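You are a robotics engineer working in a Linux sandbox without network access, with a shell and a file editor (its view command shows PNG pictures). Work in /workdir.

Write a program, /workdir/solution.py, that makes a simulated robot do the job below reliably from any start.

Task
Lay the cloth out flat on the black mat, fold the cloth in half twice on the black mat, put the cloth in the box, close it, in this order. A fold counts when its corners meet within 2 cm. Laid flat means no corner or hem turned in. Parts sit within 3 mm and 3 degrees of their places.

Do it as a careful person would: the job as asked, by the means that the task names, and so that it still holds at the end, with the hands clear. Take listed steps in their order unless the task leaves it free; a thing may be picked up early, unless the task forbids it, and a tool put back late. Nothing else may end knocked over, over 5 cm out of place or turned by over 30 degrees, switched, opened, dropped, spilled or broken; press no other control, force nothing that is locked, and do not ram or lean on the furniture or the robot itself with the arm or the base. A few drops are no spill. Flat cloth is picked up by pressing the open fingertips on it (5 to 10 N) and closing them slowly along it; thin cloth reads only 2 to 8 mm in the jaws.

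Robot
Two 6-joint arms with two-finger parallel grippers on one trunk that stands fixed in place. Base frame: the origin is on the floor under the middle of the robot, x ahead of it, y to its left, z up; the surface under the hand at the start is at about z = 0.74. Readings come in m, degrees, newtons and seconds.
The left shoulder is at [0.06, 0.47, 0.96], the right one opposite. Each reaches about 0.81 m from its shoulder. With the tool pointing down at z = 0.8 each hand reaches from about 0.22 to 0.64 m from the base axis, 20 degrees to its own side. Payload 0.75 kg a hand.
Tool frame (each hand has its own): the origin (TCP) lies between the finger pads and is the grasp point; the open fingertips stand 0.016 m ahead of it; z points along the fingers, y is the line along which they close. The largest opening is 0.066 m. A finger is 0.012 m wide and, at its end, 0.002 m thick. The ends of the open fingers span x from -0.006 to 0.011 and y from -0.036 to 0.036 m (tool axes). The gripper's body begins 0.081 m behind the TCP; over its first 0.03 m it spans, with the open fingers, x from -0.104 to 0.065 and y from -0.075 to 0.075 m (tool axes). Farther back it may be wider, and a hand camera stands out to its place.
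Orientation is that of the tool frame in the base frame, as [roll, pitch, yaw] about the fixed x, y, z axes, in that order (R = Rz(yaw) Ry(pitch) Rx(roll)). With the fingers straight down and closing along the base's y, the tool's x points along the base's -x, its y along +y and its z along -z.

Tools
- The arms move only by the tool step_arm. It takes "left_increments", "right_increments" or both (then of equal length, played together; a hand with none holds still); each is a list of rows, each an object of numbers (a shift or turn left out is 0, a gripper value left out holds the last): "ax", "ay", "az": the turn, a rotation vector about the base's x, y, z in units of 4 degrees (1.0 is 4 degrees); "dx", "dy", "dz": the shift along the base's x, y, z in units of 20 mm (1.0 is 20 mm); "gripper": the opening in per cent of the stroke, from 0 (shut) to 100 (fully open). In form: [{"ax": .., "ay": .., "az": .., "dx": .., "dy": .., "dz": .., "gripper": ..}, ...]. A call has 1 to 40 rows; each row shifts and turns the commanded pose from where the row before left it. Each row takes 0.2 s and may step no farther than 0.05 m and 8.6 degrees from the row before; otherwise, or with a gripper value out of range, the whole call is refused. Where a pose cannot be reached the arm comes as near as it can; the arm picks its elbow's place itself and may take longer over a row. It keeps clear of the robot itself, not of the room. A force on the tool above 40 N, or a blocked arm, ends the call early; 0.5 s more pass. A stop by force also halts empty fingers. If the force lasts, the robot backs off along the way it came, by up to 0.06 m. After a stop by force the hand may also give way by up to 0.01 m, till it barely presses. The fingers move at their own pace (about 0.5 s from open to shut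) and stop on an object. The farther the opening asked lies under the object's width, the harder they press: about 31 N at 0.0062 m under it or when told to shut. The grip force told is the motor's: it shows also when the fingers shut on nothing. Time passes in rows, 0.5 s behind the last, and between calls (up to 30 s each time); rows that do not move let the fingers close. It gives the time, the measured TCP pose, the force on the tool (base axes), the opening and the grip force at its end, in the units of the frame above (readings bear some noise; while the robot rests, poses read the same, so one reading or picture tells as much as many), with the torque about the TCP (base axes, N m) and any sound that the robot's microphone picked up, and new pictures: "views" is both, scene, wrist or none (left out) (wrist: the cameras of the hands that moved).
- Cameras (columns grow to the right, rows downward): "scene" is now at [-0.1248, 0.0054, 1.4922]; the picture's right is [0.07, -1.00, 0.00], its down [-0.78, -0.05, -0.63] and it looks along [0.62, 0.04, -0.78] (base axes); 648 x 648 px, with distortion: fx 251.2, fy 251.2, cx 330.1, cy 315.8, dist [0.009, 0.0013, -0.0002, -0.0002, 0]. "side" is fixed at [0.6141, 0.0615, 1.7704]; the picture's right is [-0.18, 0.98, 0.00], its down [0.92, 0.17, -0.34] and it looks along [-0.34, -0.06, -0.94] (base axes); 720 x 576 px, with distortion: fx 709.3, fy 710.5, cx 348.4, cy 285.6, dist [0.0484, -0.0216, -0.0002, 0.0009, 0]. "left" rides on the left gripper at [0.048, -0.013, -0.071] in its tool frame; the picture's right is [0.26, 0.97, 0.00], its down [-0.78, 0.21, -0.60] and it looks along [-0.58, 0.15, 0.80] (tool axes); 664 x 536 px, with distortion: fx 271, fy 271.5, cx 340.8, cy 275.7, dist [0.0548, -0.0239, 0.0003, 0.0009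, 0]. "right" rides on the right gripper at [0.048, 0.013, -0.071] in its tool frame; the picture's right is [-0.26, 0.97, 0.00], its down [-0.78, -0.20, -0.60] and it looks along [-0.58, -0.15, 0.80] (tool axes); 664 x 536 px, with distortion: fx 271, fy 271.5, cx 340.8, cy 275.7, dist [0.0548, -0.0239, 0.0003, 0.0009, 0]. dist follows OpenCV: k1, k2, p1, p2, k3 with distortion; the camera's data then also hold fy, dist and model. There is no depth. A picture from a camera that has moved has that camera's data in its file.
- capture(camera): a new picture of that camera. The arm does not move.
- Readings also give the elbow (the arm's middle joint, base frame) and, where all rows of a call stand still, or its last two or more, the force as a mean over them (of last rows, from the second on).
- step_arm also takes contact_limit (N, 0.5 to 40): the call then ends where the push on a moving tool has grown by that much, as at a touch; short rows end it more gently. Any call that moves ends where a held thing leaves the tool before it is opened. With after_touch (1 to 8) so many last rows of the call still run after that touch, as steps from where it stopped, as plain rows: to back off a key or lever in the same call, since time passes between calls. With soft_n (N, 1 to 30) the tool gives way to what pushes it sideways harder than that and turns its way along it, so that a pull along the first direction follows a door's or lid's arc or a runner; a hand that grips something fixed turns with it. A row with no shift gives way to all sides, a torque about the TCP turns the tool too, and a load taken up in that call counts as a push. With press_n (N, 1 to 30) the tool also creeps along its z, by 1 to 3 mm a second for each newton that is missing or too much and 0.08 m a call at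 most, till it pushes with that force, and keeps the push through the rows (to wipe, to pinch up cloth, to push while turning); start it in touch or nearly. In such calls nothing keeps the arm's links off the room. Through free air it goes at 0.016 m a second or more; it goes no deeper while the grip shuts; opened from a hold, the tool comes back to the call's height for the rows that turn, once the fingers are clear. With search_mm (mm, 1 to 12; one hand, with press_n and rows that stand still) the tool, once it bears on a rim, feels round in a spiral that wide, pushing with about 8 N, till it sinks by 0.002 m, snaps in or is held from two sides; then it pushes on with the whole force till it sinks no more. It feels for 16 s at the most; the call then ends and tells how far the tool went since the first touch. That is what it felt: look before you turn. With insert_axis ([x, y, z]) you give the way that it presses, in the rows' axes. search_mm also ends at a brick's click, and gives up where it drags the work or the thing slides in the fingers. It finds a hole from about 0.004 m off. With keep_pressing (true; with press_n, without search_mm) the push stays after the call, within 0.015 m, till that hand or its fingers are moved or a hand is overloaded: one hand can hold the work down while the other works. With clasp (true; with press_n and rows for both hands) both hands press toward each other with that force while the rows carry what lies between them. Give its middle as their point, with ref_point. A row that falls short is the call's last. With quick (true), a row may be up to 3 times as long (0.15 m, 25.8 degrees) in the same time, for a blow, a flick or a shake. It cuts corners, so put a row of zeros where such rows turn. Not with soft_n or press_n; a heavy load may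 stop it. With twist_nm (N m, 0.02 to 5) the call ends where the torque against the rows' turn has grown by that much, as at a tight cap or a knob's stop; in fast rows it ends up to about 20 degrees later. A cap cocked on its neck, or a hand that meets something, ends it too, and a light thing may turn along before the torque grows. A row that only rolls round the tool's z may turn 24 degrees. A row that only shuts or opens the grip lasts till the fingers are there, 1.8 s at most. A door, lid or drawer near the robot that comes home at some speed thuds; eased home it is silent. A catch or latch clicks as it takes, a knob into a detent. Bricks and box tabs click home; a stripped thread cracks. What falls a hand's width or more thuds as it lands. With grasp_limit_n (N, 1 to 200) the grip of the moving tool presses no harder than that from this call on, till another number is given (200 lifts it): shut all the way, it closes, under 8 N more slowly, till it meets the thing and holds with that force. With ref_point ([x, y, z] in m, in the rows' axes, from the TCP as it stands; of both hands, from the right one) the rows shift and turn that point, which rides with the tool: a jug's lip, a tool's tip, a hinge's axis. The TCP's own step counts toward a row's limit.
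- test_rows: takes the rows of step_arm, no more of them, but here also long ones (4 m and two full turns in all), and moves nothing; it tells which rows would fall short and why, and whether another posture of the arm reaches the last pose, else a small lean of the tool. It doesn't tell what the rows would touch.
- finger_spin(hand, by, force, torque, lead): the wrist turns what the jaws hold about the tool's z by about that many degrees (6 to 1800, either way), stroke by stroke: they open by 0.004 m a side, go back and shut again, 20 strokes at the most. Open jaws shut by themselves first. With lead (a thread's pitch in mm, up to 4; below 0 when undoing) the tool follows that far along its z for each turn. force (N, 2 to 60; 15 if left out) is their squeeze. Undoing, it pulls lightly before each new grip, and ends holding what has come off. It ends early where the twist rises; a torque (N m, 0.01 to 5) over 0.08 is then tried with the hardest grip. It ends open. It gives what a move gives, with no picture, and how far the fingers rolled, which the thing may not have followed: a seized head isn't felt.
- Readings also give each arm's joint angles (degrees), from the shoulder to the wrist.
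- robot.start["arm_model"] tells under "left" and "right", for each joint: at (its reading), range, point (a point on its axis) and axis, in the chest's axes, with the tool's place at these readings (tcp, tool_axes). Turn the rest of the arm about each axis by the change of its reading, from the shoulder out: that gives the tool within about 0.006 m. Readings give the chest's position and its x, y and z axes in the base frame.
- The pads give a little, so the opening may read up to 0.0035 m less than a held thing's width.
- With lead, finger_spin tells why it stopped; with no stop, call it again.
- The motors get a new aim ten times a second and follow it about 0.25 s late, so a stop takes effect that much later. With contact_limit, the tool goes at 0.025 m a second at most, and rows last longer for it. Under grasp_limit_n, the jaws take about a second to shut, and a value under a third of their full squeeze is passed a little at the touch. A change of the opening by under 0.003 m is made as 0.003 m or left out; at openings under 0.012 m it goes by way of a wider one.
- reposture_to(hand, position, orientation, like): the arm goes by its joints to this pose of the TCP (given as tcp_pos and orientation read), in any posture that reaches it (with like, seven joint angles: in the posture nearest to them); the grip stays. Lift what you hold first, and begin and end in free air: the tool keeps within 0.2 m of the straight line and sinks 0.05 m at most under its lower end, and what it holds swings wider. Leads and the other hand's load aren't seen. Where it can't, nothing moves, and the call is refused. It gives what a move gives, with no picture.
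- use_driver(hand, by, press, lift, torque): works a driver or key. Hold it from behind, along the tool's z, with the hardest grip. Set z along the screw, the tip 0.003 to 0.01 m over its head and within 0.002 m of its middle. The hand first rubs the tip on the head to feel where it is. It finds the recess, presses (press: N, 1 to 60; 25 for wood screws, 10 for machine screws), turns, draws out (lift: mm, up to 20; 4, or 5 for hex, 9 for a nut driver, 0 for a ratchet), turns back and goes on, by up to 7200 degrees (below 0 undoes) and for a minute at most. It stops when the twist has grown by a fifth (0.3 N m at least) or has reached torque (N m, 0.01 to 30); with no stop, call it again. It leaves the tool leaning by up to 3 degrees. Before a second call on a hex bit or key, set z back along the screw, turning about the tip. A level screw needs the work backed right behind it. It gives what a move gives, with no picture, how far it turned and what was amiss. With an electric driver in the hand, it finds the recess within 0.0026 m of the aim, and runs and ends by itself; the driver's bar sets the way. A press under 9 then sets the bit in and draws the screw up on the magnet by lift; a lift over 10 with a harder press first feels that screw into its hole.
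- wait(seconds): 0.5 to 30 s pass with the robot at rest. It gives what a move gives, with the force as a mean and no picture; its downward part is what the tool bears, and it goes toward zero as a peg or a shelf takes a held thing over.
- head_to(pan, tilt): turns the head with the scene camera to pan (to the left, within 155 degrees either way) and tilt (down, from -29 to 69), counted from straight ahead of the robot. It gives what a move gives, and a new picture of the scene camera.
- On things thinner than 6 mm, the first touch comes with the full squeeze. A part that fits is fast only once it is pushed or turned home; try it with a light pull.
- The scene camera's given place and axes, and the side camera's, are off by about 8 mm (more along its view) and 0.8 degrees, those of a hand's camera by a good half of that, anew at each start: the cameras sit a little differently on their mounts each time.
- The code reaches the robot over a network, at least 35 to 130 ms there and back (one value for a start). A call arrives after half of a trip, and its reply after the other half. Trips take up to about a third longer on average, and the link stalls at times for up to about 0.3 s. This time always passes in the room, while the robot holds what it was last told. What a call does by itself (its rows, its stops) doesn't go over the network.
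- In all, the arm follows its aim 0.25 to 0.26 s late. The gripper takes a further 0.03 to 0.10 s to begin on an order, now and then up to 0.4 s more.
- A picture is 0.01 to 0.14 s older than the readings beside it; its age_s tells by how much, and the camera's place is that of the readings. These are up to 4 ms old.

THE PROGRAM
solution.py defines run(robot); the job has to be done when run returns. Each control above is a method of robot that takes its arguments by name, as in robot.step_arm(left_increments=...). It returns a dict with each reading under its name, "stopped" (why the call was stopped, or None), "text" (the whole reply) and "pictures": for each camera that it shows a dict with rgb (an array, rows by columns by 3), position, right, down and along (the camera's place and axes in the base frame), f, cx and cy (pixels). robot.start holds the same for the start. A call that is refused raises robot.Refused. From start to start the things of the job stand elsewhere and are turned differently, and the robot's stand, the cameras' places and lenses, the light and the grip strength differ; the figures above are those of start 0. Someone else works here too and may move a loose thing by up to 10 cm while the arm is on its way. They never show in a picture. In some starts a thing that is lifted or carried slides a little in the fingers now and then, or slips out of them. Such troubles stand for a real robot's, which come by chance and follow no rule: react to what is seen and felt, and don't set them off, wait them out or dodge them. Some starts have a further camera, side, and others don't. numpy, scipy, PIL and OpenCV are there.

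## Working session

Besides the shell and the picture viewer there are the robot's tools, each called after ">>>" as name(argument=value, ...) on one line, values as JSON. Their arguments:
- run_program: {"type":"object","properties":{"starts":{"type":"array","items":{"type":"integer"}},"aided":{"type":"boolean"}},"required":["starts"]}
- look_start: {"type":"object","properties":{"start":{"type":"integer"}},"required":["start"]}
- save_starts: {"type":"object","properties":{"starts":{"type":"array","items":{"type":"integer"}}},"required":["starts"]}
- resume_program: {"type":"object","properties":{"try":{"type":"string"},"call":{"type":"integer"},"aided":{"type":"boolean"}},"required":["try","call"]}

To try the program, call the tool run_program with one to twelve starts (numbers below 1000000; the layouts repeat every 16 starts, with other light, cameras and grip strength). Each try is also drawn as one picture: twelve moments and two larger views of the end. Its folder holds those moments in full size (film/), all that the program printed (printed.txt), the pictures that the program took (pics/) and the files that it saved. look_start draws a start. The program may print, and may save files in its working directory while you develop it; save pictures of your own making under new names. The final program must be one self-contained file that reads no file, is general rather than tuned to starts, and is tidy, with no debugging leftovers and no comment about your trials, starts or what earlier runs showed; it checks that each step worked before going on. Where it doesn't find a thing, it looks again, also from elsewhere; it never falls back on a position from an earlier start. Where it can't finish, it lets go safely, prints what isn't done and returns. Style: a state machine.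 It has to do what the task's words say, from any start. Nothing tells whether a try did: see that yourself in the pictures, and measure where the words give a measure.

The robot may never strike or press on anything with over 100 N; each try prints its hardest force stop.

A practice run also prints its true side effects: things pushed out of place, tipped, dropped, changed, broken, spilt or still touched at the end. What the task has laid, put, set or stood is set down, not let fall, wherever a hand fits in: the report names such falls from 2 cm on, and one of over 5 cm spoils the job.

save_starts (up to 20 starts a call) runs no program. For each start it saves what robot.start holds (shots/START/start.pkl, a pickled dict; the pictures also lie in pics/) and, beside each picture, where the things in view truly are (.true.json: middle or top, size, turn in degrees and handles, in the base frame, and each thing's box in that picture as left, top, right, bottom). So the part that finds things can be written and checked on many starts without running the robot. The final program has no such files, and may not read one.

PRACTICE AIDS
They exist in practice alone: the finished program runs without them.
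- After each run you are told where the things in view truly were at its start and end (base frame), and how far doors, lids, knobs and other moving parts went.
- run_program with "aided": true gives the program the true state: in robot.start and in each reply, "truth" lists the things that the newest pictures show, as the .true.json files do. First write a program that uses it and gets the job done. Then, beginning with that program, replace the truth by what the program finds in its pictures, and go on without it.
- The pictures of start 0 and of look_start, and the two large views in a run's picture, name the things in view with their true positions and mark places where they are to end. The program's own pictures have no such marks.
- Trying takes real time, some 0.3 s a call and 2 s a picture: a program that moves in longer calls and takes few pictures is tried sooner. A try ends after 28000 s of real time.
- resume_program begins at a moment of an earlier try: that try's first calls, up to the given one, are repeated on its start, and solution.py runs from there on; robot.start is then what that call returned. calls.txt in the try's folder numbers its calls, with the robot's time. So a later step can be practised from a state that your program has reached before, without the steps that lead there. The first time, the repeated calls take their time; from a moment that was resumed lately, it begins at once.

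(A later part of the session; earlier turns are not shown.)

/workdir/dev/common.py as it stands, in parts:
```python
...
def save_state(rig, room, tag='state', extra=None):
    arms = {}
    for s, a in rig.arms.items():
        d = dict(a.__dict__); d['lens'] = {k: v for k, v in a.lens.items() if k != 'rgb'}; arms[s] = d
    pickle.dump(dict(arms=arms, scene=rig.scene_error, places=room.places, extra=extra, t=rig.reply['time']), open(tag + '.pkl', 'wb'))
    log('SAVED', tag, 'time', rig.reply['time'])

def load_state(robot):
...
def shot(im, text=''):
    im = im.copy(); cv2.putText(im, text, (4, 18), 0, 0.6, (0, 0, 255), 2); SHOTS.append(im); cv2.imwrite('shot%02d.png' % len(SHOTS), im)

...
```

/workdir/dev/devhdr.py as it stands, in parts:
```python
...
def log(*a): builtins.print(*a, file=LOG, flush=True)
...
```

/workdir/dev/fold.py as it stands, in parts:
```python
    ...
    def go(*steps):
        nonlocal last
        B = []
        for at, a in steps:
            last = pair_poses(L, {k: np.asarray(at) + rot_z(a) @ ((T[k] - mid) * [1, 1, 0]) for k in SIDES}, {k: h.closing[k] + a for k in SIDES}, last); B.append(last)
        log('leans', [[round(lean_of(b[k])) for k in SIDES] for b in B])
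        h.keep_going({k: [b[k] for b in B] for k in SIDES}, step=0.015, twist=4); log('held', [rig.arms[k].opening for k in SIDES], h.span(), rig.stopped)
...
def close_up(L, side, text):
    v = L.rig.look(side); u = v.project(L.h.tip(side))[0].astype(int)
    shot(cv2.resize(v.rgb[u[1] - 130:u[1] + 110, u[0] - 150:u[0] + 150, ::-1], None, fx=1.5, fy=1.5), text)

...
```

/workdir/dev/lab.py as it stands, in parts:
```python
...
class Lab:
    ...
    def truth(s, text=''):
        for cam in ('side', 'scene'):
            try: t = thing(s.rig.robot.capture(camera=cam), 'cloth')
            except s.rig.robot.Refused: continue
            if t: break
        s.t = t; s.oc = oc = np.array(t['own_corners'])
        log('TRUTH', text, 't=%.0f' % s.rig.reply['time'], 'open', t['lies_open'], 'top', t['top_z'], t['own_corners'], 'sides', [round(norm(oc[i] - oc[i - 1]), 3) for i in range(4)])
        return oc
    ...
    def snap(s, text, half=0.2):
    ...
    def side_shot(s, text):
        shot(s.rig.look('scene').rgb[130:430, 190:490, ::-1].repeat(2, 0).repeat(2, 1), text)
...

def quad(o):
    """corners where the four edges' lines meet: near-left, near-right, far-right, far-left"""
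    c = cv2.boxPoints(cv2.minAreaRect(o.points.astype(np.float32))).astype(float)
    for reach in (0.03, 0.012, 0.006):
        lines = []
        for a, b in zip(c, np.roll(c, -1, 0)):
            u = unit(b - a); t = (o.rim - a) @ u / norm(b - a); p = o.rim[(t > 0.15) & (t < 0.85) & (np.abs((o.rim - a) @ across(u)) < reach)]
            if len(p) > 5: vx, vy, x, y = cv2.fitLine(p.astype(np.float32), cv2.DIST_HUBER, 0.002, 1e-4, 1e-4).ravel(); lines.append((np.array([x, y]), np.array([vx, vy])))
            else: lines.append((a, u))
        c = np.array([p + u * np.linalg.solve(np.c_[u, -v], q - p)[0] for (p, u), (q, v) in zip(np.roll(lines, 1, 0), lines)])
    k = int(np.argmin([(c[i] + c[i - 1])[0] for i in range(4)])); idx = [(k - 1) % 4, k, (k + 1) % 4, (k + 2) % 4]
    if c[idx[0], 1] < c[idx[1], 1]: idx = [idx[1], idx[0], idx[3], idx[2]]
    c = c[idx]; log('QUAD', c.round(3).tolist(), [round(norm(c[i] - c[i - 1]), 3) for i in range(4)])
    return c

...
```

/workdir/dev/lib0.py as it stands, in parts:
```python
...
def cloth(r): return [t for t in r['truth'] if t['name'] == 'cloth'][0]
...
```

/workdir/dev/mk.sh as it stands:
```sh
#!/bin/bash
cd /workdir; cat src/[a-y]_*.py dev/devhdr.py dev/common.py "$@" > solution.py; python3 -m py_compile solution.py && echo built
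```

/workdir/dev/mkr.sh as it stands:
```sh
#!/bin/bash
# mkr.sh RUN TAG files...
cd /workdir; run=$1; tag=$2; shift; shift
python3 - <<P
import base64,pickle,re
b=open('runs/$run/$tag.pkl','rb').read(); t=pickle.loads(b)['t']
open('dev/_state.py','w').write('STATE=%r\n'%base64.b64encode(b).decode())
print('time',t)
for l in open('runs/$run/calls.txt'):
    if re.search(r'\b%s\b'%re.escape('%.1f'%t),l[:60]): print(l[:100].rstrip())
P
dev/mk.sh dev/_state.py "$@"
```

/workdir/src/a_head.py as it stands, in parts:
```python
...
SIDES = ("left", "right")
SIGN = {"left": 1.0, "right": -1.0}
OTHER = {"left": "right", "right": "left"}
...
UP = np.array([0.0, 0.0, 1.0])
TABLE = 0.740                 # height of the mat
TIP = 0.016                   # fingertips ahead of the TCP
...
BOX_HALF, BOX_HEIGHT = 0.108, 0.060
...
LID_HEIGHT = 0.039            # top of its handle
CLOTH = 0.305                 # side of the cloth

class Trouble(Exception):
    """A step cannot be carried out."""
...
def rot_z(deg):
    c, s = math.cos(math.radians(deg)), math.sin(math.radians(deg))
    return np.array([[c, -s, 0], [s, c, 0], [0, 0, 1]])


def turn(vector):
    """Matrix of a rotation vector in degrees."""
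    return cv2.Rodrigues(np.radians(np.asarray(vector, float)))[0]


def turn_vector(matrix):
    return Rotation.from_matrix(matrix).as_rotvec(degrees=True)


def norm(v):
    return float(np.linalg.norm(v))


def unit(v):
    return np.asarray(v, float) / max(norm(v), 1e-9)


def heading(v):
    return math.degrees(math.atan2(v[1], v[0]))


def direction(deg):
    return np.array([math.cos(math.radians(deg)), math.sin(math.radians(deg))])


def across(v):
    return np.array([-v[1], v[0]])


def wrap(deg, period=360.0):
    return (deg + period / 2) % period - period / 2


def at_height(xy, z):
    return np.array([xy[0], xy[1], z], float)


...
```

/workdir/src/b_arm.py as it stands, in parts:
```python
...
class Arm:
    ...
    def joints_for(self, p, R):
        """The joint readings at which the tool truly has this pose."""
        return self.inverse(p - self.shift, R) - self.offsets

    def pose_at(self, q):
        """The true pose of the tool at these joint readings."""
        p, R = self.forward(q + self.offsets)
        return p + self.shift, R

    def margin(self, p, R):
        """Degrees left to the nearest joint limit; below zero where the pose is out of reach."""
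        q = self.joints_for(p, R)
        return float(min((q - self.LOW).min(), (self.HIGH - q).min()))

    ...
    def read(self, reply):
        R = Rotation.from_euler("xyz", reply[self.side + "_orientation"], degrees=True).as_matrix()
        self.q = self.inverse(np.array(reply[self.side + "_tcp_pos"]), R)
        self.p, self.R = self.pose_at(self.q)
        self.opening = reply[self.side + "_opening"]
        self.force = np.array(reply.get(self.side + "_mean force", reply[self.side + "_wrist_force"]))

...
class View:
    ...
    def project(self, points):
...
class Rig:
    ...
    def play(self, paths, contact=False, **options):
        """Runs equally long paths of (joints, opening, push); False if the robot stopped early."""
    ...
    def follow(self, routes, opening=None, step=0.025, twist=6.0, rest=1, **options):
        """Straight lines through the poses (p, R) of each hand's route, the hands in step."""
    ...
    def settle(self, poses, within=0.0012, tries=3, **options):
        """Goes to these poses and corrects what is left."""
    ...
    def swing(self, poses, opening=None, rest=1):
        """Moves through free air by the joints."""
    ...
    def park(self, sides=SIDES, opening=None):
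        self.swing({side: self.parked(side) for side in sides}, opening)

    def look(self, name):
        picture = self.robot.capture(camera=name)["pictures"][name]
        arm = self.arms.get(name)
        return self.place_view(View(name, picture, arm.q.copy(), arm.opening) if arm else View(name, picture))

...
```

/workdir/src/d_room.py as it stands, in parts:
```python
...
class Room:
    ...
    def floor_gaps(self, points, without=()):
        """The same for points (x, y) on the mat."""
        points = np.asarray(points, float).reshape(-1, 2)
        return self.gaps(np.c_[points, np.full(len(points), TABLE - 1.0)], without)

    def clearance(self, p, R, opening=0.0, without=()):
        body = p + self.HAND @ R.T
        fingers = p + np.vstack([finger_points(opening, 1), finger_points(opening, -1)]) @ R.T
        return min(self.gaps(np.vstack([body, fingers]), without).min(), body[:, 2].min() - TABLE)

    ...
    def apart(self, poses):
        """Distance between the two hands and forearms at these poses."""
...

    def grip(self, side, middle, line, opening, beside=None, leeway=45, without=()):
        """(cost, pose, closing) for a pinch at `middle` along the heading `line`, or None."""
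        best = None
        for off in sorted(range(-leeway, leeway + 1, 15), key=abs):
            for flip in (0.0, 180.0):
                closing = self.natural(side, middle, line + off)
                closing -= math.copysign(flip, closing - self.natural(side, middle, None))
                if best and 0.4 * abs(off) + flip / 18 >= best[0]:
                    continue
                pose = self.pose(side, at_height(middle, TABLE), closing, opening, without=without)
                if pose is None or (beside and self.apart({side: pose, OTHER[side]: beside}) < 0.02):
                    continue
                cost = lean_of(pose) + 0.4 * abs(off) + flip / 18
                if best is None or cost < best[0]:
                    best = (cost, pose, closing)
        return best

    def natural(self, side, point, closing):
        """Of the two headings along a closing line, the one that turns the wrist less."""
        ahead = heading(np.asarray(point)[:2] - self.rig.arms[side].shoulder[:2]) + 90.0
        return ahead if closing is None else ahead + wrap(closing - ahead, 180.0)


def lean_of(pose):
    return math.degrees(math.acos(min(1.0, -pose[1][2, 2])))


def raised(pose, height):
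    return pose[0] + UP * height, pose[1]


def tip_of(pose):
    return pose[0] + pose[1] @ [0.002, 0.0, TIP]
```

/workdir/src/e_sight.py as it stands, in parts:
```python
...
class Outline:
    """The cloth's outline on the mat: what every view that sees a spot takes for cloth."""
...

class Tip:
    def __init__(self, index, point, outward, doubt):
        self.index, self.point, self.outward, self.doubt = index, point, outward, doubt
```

View /workdir/view/m.png

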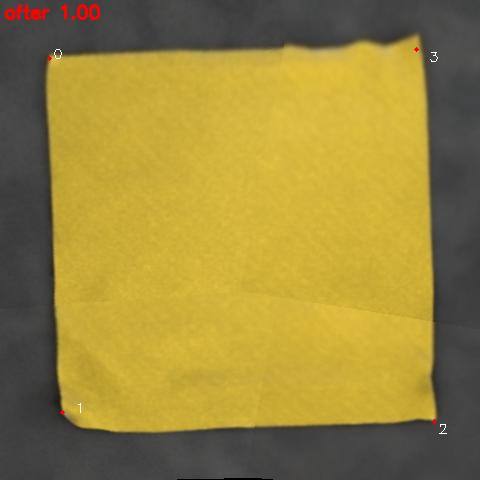

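```bash
cd /workdir && mkdir -p old && cp -r src old/src_v1 && python3 - <<'E'
s=open('src/d_room.py').read()
a=s.index("    def grip(self"); b=s.index("    def natural(self")
s=s[:a]+'''    def grip(self, side, point, inward, opening, bite=None, layers=1, beside=None, leeway=0):
        """The easiest Grip closing along `inward`, or None.

        Without `bite` it is a flat pinch centred on the point; with it, the point is on the cloth's
        edge and the inner finger stands that far inside.
        """
        best = None
        for off in sorted(range(-leeway, leeway + 1, 15), key=abs):
            line = direction(heading(inward) + off)
            middle = point + line * (bite - opening / 2) if bite else point
            for flip in (0.0, 180.0):
                closing = self.natural(side, middle, heading(line))
                closing -= math.copysign(flip, closing - self.natural(side, middle, None))
                if best and 0.4 * abs(off) + flip / 18 >= best.cost:
                    continue
                pose = self.pose(side, at_height(middle, TABLE), closing, opening)
                if pose is None:
                    continue
                grip = Grip(side, pose, closing, opening, line if bite else None, layers)
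                grip.cost = lean_of(pose) + 0.4 * abs(off) + flip / 18
                ends = (grip.at(opening), grip.at(0.0))
                if min(self.rig.arms[side].margin(*end) for end in ends) < 0.0 or self.clearance(*ends[1]) < 0.0:
                    continue
                if beside and min(self.apart({side: end, OTHER[side]: beside}) for end in ends) < 0.015:
                    continue
                if best is None or grip.cost < best.cost:
                    best = grip
        return best

    def leanings(self, side, tip, axes, without=()):
        """(lean, pose) for each reachable way to lean these tool axes with the fingertips at `tip`."""
        found = []
        for lean in (0, 6, 12, 20, 30, 42, 55):
            for towards in range(0, 360, 30) if lean else (0,):
                pose = with_tip(tip, leaned(axes, direction(towards), lean))
                if self.rig.arms[side].margin(*pose) > 2.5 and self.clearance(*pose, without=without) > 0.006:
                    found.append((lean, pose))
        return found

    def pair(self, tips, axes, last, steady):
        """Poses of two hands close together; the `steady` one keeps its tool axes if it can."""
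        options = {side: [(lean * (4.0 if side == steady else 1.0) + 0.5 * norm(turn_vector(pose[1] @ last[side][1].T)), pose)
                          for lean, pose in self.leanings(side, tips[side], axes[side])] for side in SIDES}
        pairs = sorted(((a[0] + b[0], a[1], b[1]) for a in options["left"] for b in options["right"]), key=lambda pair: pair[0])
        for _, left, right in pairs:
            if self.apart({"left": left, "right": right}) > 0.015:
                return {"left": left, "right": right}
        raise Trouble("the hands have no room beside each other")

'''+s[b:]
s+='''

def with_tip(tip, R):
    return tip - R @ [0.002, 0.0, TIP], R


def leaned(R, towards, degrees):
    """Tool axes turned so that the fingers point more to the given side."""
    return turn(at_height(-across(towards) * degrees, 0.0)) @ R


def tilted(pose, towards, rise, opening):
    """The pose with the finger on the given side higher than the other by `rise`."""
    sine = min(0.2, rise / (opening + 0.002))
    return with_tip(tip_of(pose) + UP * sine * (opening + 0.002) / 2, leaned(pose[1], towards, math.degrees(math.asin(sine))))


class Grip:
    """One hand's way of taking the cloth.

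    A flat pinch has both fingers on the cloth and takes its top layer. A gather rests one finger
    on the cloth and sweeps the other along the mat against the edge, which takes all the layers.
    """

    def __init__(self, side, pose, closing, opening, inward, layers):
        self.side, self.pose, self.closing, self.opening = side, pose, closing, opening
        self.inward, self.layers, self.cost = inward, layers, 0.0

    def at(self, opening):
        """The pose of the hand when the jaws have closed to this opening."""
        if self.inward is None:
            return self.pose
        moved = self.pose[0] + at_height(self.inward * (self.opening - opening) / 2, 0.0), self.pose[1]
        return tilted(moved, self.inward, 0.001 + 0.0012 * self.layers, opening)
'''
open('src/d_room.py','w').write(s)

s=open('src/e_sight.py').read()
s=s.replace('''

class Tip:''','''
    def corners(self):
        """Where the lines of the four edges meet: near left, near right, far right, far left."""
        corners = cv2.boxPoints(cv2.minAreaRect(self.points.astype(np.float32))).astype(float)
        for reach in (0.03, 0.012, 0.006):
            lines = []
            for a, b in zip(corners, np.roll(corners, -1, axis=0)):
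                u = unit(b - a)
                share = (self.rim - a) @ u / max(norm(b - a), 1e-6)
                edge = self.rim[(np.abs(share - 0.5) < 0.35) & (np.abs((self.rim - a) @ across(u)) < reach)]
                line = cv2.fitLine(edge.astype(np.float32), cv2.DIST_HUBER, 0.002, 1e-4, 1e-4).ravel() if len(edge) > 5 else np.r_[u, a]
                lines.append(line.astype(float) if abs(line[:2] @ u) > 0.9 else np.r_[u, a])
            corners = np.array([a[2:] + a[:2] * np.linalg.lstsq(np.c_[a[:2], -b[:2]], b[2:] - a[2:], rcond=None)[0][0]
                                for a, b in zip(np.roll(lines, 1, axis=0), lines)])
        if across(corners[1] - corners[0]) @ (corners[2] - corners[1]) < 0:
            corners = corners[::-1]
        return np.roll(corners, -int(np.argmin((corners + np.roll(corners, -1, axis=0))[:, 0])), axis=0)


class Tip:''')
open('src/e_sight.py','w').write(s)
s=open('src/a_head.py').read().replace("CLOTH = 0.305 ","CLOTH = 0.315 "); open('src/a_head.py','w').write(s)
E
cat > src/f_hands.py <<'E'


# ---------------------------------------------------------------- handling cloth

class Hands:
    """Pinches, carries, stretches and lays cloth."""
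    PRESS = 7.0               # newtons on the mat during a pinch
    HELD = 0.0009             # least opening with cloth in the jaws

    def __init__(self, rig, room):
        self.rig, self.room, self.arms = rig, room, rig.arms
        self.closing = {}

    def pose(self, side):
        return self.arms[side].p.copy(), self.arms[side].R.copy()

    def tip(self, side):
        return tip_of(self.pose(side))

    def holds(self, side):
        return self.HELD < self.arms[side].opening < 0.02

    def span(self):
        return norm(self.tip("left") - self.tip("right"))

    def touch_down(self, poses, force=PRESS, settle=True):
        """Sets the fingertips on what lies under them and presses."""
        if settle:
            self.rig.settle({side: raised(pose, 0.014) for side, pose in poses.items()}, within=0.0015, tries=2)
            self.rig.go({side: raised(pose, 0.002) for side, pose in poses.items()}, step=0.005, contact=True)
        for _ in range(5):
            heights = {side: self.arms[side].p[2] for side in poses}
            for side, (p, R) in poses.items():
                self.arms[side].goal = self.arms[side].joints_for(at_height(p, heights[side]), R)
                self.arms[side].goal = self.arms[side].q.copy()  #dev
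            self.rig.play({side: [(self.arms[side].goal, None, force)] * 2 for side in poses}, contact=True)
            if max(heights[side] - self.arms[side].p[2] for side in poses) < 0.0012:
                break

    def rub(self, paths, force=PRESS):
        """Follows paths of (pose, opening) pressed on the mat; what the hands lag is added to their aim."""
        extra = {side: UP * (self.arms[side].p[2] - path[0][0][0][2]) for side, path in paths.items()}
        length = len(next(iter(paths.values())))
        for first in range(1, length + 4, 4):
            parts = {side: path[first:first + 4] or path[-1:] * 2 for side, path in paths.items()}
            rows = {side: [(self.arms[side].joints_for(p + extra[side], R), opening, force) for (p, R), opening in part]
                    for side, part in parts.items()}
            for _ in range(4):
                if self.rig.play(rows, contact=True):
                    break
                rows = {side: part[-1:] * 2 for side, part in rows.items()}
            for side, part in parts.items():
                lag = extra[side][:2] + (part[-1][0][0] - self.arms[side].p)[:2]
                extra[side][:2] = lag * min(1.0, 0.02 / max(norm(lag), 1e-9))
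            log('    rub', {k: ((p[-1][0][0] - self.arms[k].p) * 1000).round(1).tolist() + [self.arms[k].opening, round(self.arms[k].force[2])] for k, p in parts.items()})  #dev

    def approach(self, grips):
        self.rig.swing({grip.side: raised(grip.at(grip.opening), 0.10) for grip in grips}, max(grip.opening for grip in grips), rest=0)

    def pinch(self, grips, lift=0.03):
        """Takes the cloth with these grips and lifts it a little; True if every hand holds."""
        self.closing.update({grip.side: grip.closing for grip in grips})
        self.approach(grips)
        self.rig.play({grip.side: [(self.arms[grip.side].goal, grip.opening, 0.0)] for grip in grips})
        self.touch_down({grip.side: grip.at(grip.opening) for grip in grips})
        self.rub({grip.side: [(grip.at(opening), opening) for opening in np.linspace(grip.opening, 0.0, 9)] for grip in grips})
        self.keep_going({grip.side: [raised(grip.at(0.0), lift)] for grip in grips}, step=0.01)
        log('  PINCH', {g.side: (self.arms[g.side].opening, round(lean_of(g.pose))) for g in grips})  #dev
        return all(self.holds(grip.side) for grip in grips)

    def keep_going(self, routes, **options):
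        """Follows the routes, and takes them up again where a stop was only cloth shifting."""
        for _ in range(4):
            if self.rig.follow(routes, **options) or "left the tool" not in self.rig.stopped:
                break
            log('   stop', self.rig.stopped[:60], [self.arms[k].opening for k in routes])  #dev
            side = next(iter(routes))
            ends = np.array([pose[0] for pose in routes[side]])
            k = int(np.linalg.norm(ends - self.arms[side].p, axis=1).argmin())
            if k + 1 < len(ends) and (self.arms[side].p - ends[k]) @ (ends[k + 1] - ends[k]) > 0:
                k += 1
            routes = {side: route[k:] for side, route in routes.items()}

    def carrying(self, side, point, without=()):
        """The pose in which this hand holds its cloth at a point, or None."""
        closing = self.closing[side]
        ahead = self.room.natural(side, point, None)
        for back in (0, 20, 40, 60, 90):
            pose = self.room.pose(side, np.asarray(point, float), closing - math.copysign(back, closing - ahead),
                                  level=False, without=without)
            if pose:
                return pose
        return None

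    def carry(self, routes, step=0.022, without=(), **options):
        """Takes the fingertips along routes = {side: points}."""
        poses = {side: [self.carrying(side, point, without) for point in points] for side, points in routes.items()}
        if any(pose is None for route in poses.values() for pose in route):
            raise Trouble("the cloth's way is out of reach")
        self.keep_going(poses, step=step, **options)

    def abreast(self, y, span, way, **options):
        """Carries an edge of the cloth, square to the robot, through the points (x, z) of the way."""
        self.carry({side: [(x, y + SIGN[side] * span / 2, z) for x, z in way] for side in SIDES}, **options)

    def square_up(self):
        """Notes that the held edge is to be turned square to the robot."""
        twist = wrap(90.0 - heading(self.tip("left") - self.tip("right")))
        for side in SIDES:
            self.closing[side] += twist

    def stretch(self, limit):
        """Moves the hands apart until the cloth holds them back; returns their distance."""
        poses = {side: self.arms[side].pose_at(self.arms[side].goal) for side in SIDES}
        along = unit(poses["left"][0] - poses["right"][0])
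        lags, pulled = [], 0.0
        while self.span() < limit and pulled < 0.3 and all(map(self.holds, SIDES)):
            pulled += 0.016
            self.rig.go({side: (p + along * SIGN[side] * pulled / 2, R) for side, (p, R) in poses.items()}, contact=True)
            lags.append(pulled - self.span())
            if self.rig.stopped or lags[-1] - min(lags) > 0.008:
                break
        return self.span()

    def let_go(self, sides, opening=0.04):
        self.rig.play({side: [(self.arms[side].goal, opening * t, 0.0) for t in (0.3, 0.6, 1, 1)] for side in sides})
        self.lift_off(sides)

    def lift_off(self, sides):
        routes = {side: [raised(self.pose(side), 0.03), raised(self.pose(side), 0.11)] for side in sides}
        self.keep_going(routes, step=0.02, rest=0)
E
sed -i '/self.arms\[side\].goal = self.arms\[side\].joints_for(at_height(p, heights\[side\]), R)/d; s/self.arms\[side\].goal = self.arms\[side\].q.copy()  #dev/self.arms[side].goal = self.arms[side].q.copy()/; s/            for side, (p, R) in poses.items():\n                self.arms\[side\].goal/XX/' src/f_hands.py
cat > src/h_fold.py <<'E'


# ---------------------------------------------------------------- folding

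class Folder:
    """Folds by lifting the fold line and laying the two halves down together, their corners trailing."""
    NEAR = 0.285              # where the near edge of the cloth is laid
    HALF = CLOTH / 2

    def __init__(self, rig, room, hands):
        self.rig, self.room, self.hands = rig, room, hands

    def left_limit(self, near, far):
        """How far to the left cloth may lie between these distances from the robot."""
        xs = np.linspace(near, far, 12)
        for y in np.arange(0.16, -0.1, -0.005):
            if min(self.room.floor_gaps(np.c_[xs, np.full(12, y - back)], without=("lid",)).min() for back in (0.0, 0.05, 0.1)) > 0.035:
                return y
        return -0.1

    def once(self, corners):
        """Folds the flat cloth across the middle of its left and right hems."""
        hands = self.hands
        middles = {"left": (corners[0] + corners[3]) / 2, "right": (corners[1] + corners[2]) / 2}
        line = unit(middles["left"] - middles["right"])
        grips = [self.room.grip(side, middles[side] - SIGN[side] * line * 0.012, across(line), 0.05) for side in SIDES]
        if not all(grips):
            raise Trouble("the hems are out of reach")
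        if not hands.pinch(grips):
            return False
        span = hands.span()
        hands.square_up()
        end = self.NEAR + self.HALF - 0.006
        y = min(0.0, self.left_limit(0.22, end + 0.03) - self.HALF)
        hands.carry({side: [at_height(hands.tip(side), 0.86)] for side in SIDES}, step=0.015, rest=0)
        hands.abreast(y, span, [(end - 0.10, 0.92), (end - 0.19, 0.92)], step=0.015)
        JOB.truth('hang1')  #dev
        hands.abreast(y, span, [(end - 0.16, 0.875), (end - 0.04, 0.775), (end, 0.752)], step=0.015)
        hands.let_go(SIDES, 0.045)
        return True

    def twice(self, corners):
        """Folds the strip across the middle of its open edge, which is near, and of its folded edge."""
        hands, room = self.hands, self.room
        near, far = (corners[0] + corners[1]) / 2, (corners[2] + corners[3]) / 2
        line = unit(far - near)
        hems = room.grip("left", near, line, 0.044, bite=0.036, layers=2)
        fold = room.grip("right", far - line * 0.006, across(line), 0.05)
        if not (hems and fold):
            raise Trouble("the folded cloth is out of reach")
        self.rig.park(["left"])
        if not hands.pinch([fold], lift=0.008):
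            return False
        aside = [pose for _, pose in room.leanings("right", hands.tip("right"), fold.pose[1])
                 if min(room.apart({"right": pose, "left": raised(hems.at(opening), height)})
                        for opening, height in ((hems.opening, 0.05), (hems.opening, 0.0), (0.0, 0.0))) > 0.015]
        if not aside:
            raise Trouble("the hands have no room beside each other")
        hands.keep_going({"right": aside[:1]})
        if not hands.pinch([hems], lift=0.008):
            return False
        JOB.close_up('right', 'fold'); JOB.close_up('left', 'hems')  #dev
        tips = {"left": tip_of(hems.at(0.0)), "right": tip_of(fold.pose)}
        axes = {"left": hems.at(0.0)[1], "right": fold.pose[1]}
        middle = (tips["left"] + tips["right"]) / 2
        twist = wrap(90.0 - heading(tips["left"] - tips["right"]))
        y = min(-0.01, self.left_limit(0.26, 0.52) - 0.105)
        end = self.NEAR + 0.012
        top, start = at_height(middle, 0.925), np.array([end + 0.19, y, 0.925])
        way = [(at_height(middle, 0.79), 0.0), (top, 0.0)] + [(top + (start - top) * t, twist * t) for t in (0.25, 0.5, 0.75, 1.0)]
        way += [(np.array([x, y, z]), twist) for x, z in ((end + 0.16, 0.878), (end + 0.04, 0.778), (end, 0.755))]
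        route = [{side: hands.pose(side) for side in SIDES}]
        for point, angle in way:
            route.append(room.pair({side: point + rot_z(angle) @ ((tips[side] - middle) * [1, 1, 0]) for side in SIDES},
                                   {side: rot_z(angle) @ axes[side] for side in SIDES}, route[-1], steady="left"))
        log('  leans', [[round(lean_of(b[k])) for k in SIDES] for b in route], 'roll', [round(norm(turn_vector(b['left'][1] @ (rot_z(w[1]) @ axes['left']).T))) for b, w in zip(route[1:], way)])  #dev
        for part in (route[1:-3], route[-3:]):
            hands.keep_going({side: [poses[side] for poses in part] for side in SIDES}, step=0.015, twist=4.0, rest=3)
            JOB.truth('fold2 %s' % [self.rig.arms[k].opening for k in SIDES])  #dev
        hands.let_go(SIDES, 0.035)
        return True

    def stow(self, corners):
        """Lifts the packet by the corner where all its layers are joined and lays it in the box."""
        hands, room = self.hands, self.room
        inward = unit(corners.mean(0) - corners[1])
        grip = room.grip("left", corners[1], inward, 0.05, bite=0.04, layers=4, leeway=15)
        if not grip:
            raise Trouble("the folded cloth is out of reach")
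        self.rig.park(["right"])
        if not hands.pinch([grip]):
            return False
        JOB.close_up('left', 'C')  #dev
        length = self.HALF * math.sqrt(2) - 0.03
        box = room.places["box"]
        way = min((direction(box[2] + 45.0 + 90.0 * k) for k in range(4)), key=lambda way: way @ inward)
        top = TABLE + BOX_HEIGHT + length + 0.04
        tip = hands.tip("left")[:2]
        hands.carry({"left": [at_height(tip + inward * 0.03, 0.85), at_height(tip + inward * 0.08, top)]}, step=0.015)
        JOB.truth('hang %s' % self.rig.arms['left'].opening); JOB.side_shot('hang')  #dev
        hands.closing["left"] += wrap(heading(-way) - heading(inward))
        floor = TABLE + 0.004
        hands.carry({"left": [at_height(box[:2] - way * 0.085, top), at_height(box[:2] - way * 0.085, floor + length + 0.015)]}, step=0.015, rest=3)
        JOB.truth('over')  #dev
        hands.carry({"left": [at_height(box[:2] + way * s, floor + z) for s, z in ((-0.075, length - 0.02), (0.05, 0.045), (0.072, 0.018))]},
                    step=0.012, without=("box",))
        hands.let_go(["left"], 0.016)
        return True
E
cat >> dev/lab.py <<'E'

def _cu(s, side, text):
    v = s.rig.look(side); u = v.project(s.h.tip(side))[0].astype(int)
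    shot(cv2.resize(v.rgb[u[1] - 150:u[1] + 150, u[0] - 150:u[0] + 150, ::-1], None, fx=1.5, fy=1.5), text)
Lab.close_up = _cu
E
python3 - <<'E'
s=open('/workdir/dev/lab.py').read()
a=s.index("def quad(o)"); b=s.index("def _cu(")
open('/workdir/old/lab_v1.py','w').write(s)
s=s[:a]+'''def quad(o):
    c = o.corners(); log('QUAD', c.round(3).tolist(), [round(norm(c[i] - c[i - 1]), 3) for i in range(4)]); return c

'''+s[b:]
s=s.replace("'sides', [round(norm(oc[i] - oc[i - 1]), 3) for i in range(4)])","'sides', [round(norm(oc[i] - oc[i - 1]), 3) for i in range(4)], 'max', round(max(norm(a - b) for a in oc for b in oc), 3))")
open('/workdir/dev/lab.py','w').write(s)
E
cat > dev/e16.py <<'E'
def run(robot):
    global JOB
    rig, room, _ = load_state(robot); JOB = L = Lab(rig, room); F = Folder(rig, room, L.h); L.snap('begin')
    F.once(quad(Outline(L.views))); L.snap('fold1'); save_state(rig, room, 'f1')
    F.twice(quad(Outline(L.views))); L.snap('fold2', 0.13); save_state(rig, room, 'f2')
    F.stow(quad(Outline(L.views))); L.snap('box', 0.15)
E
sed -n 28,36p src/f_hands.py; dev/mkr.sh 026_start7 flat dev/lab.py dev/e16.py; tail -1 runs/026_start7/calls.txt
```

```text
        if settle:
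            self.rig.settle({side: raised(pose, 0.014) for side, pose in poses.items()}, within=0.0015, tries=2)
            self.rig.go({side: raised(pose, 0.002) for side, pose in poses.items()}, step=0.005, contact=True)
        for _ in range(5):
            heights = {side: self.arms[side].p[2] for side in poses}
            for side, (p, R) in poses.items():
                self.arms[side].goal = self.arms[side].q.copy()
            self.rig.play({side: [(self.arms[side].goal, None, force)] * 2 for side in poses}, contact=True)
            if max(heights[side] - self.arms[side].p[2] for side in poses) < 0.0012:
time 427.9
251 427.9 s step_arm
built
253 428.1 s capture
```

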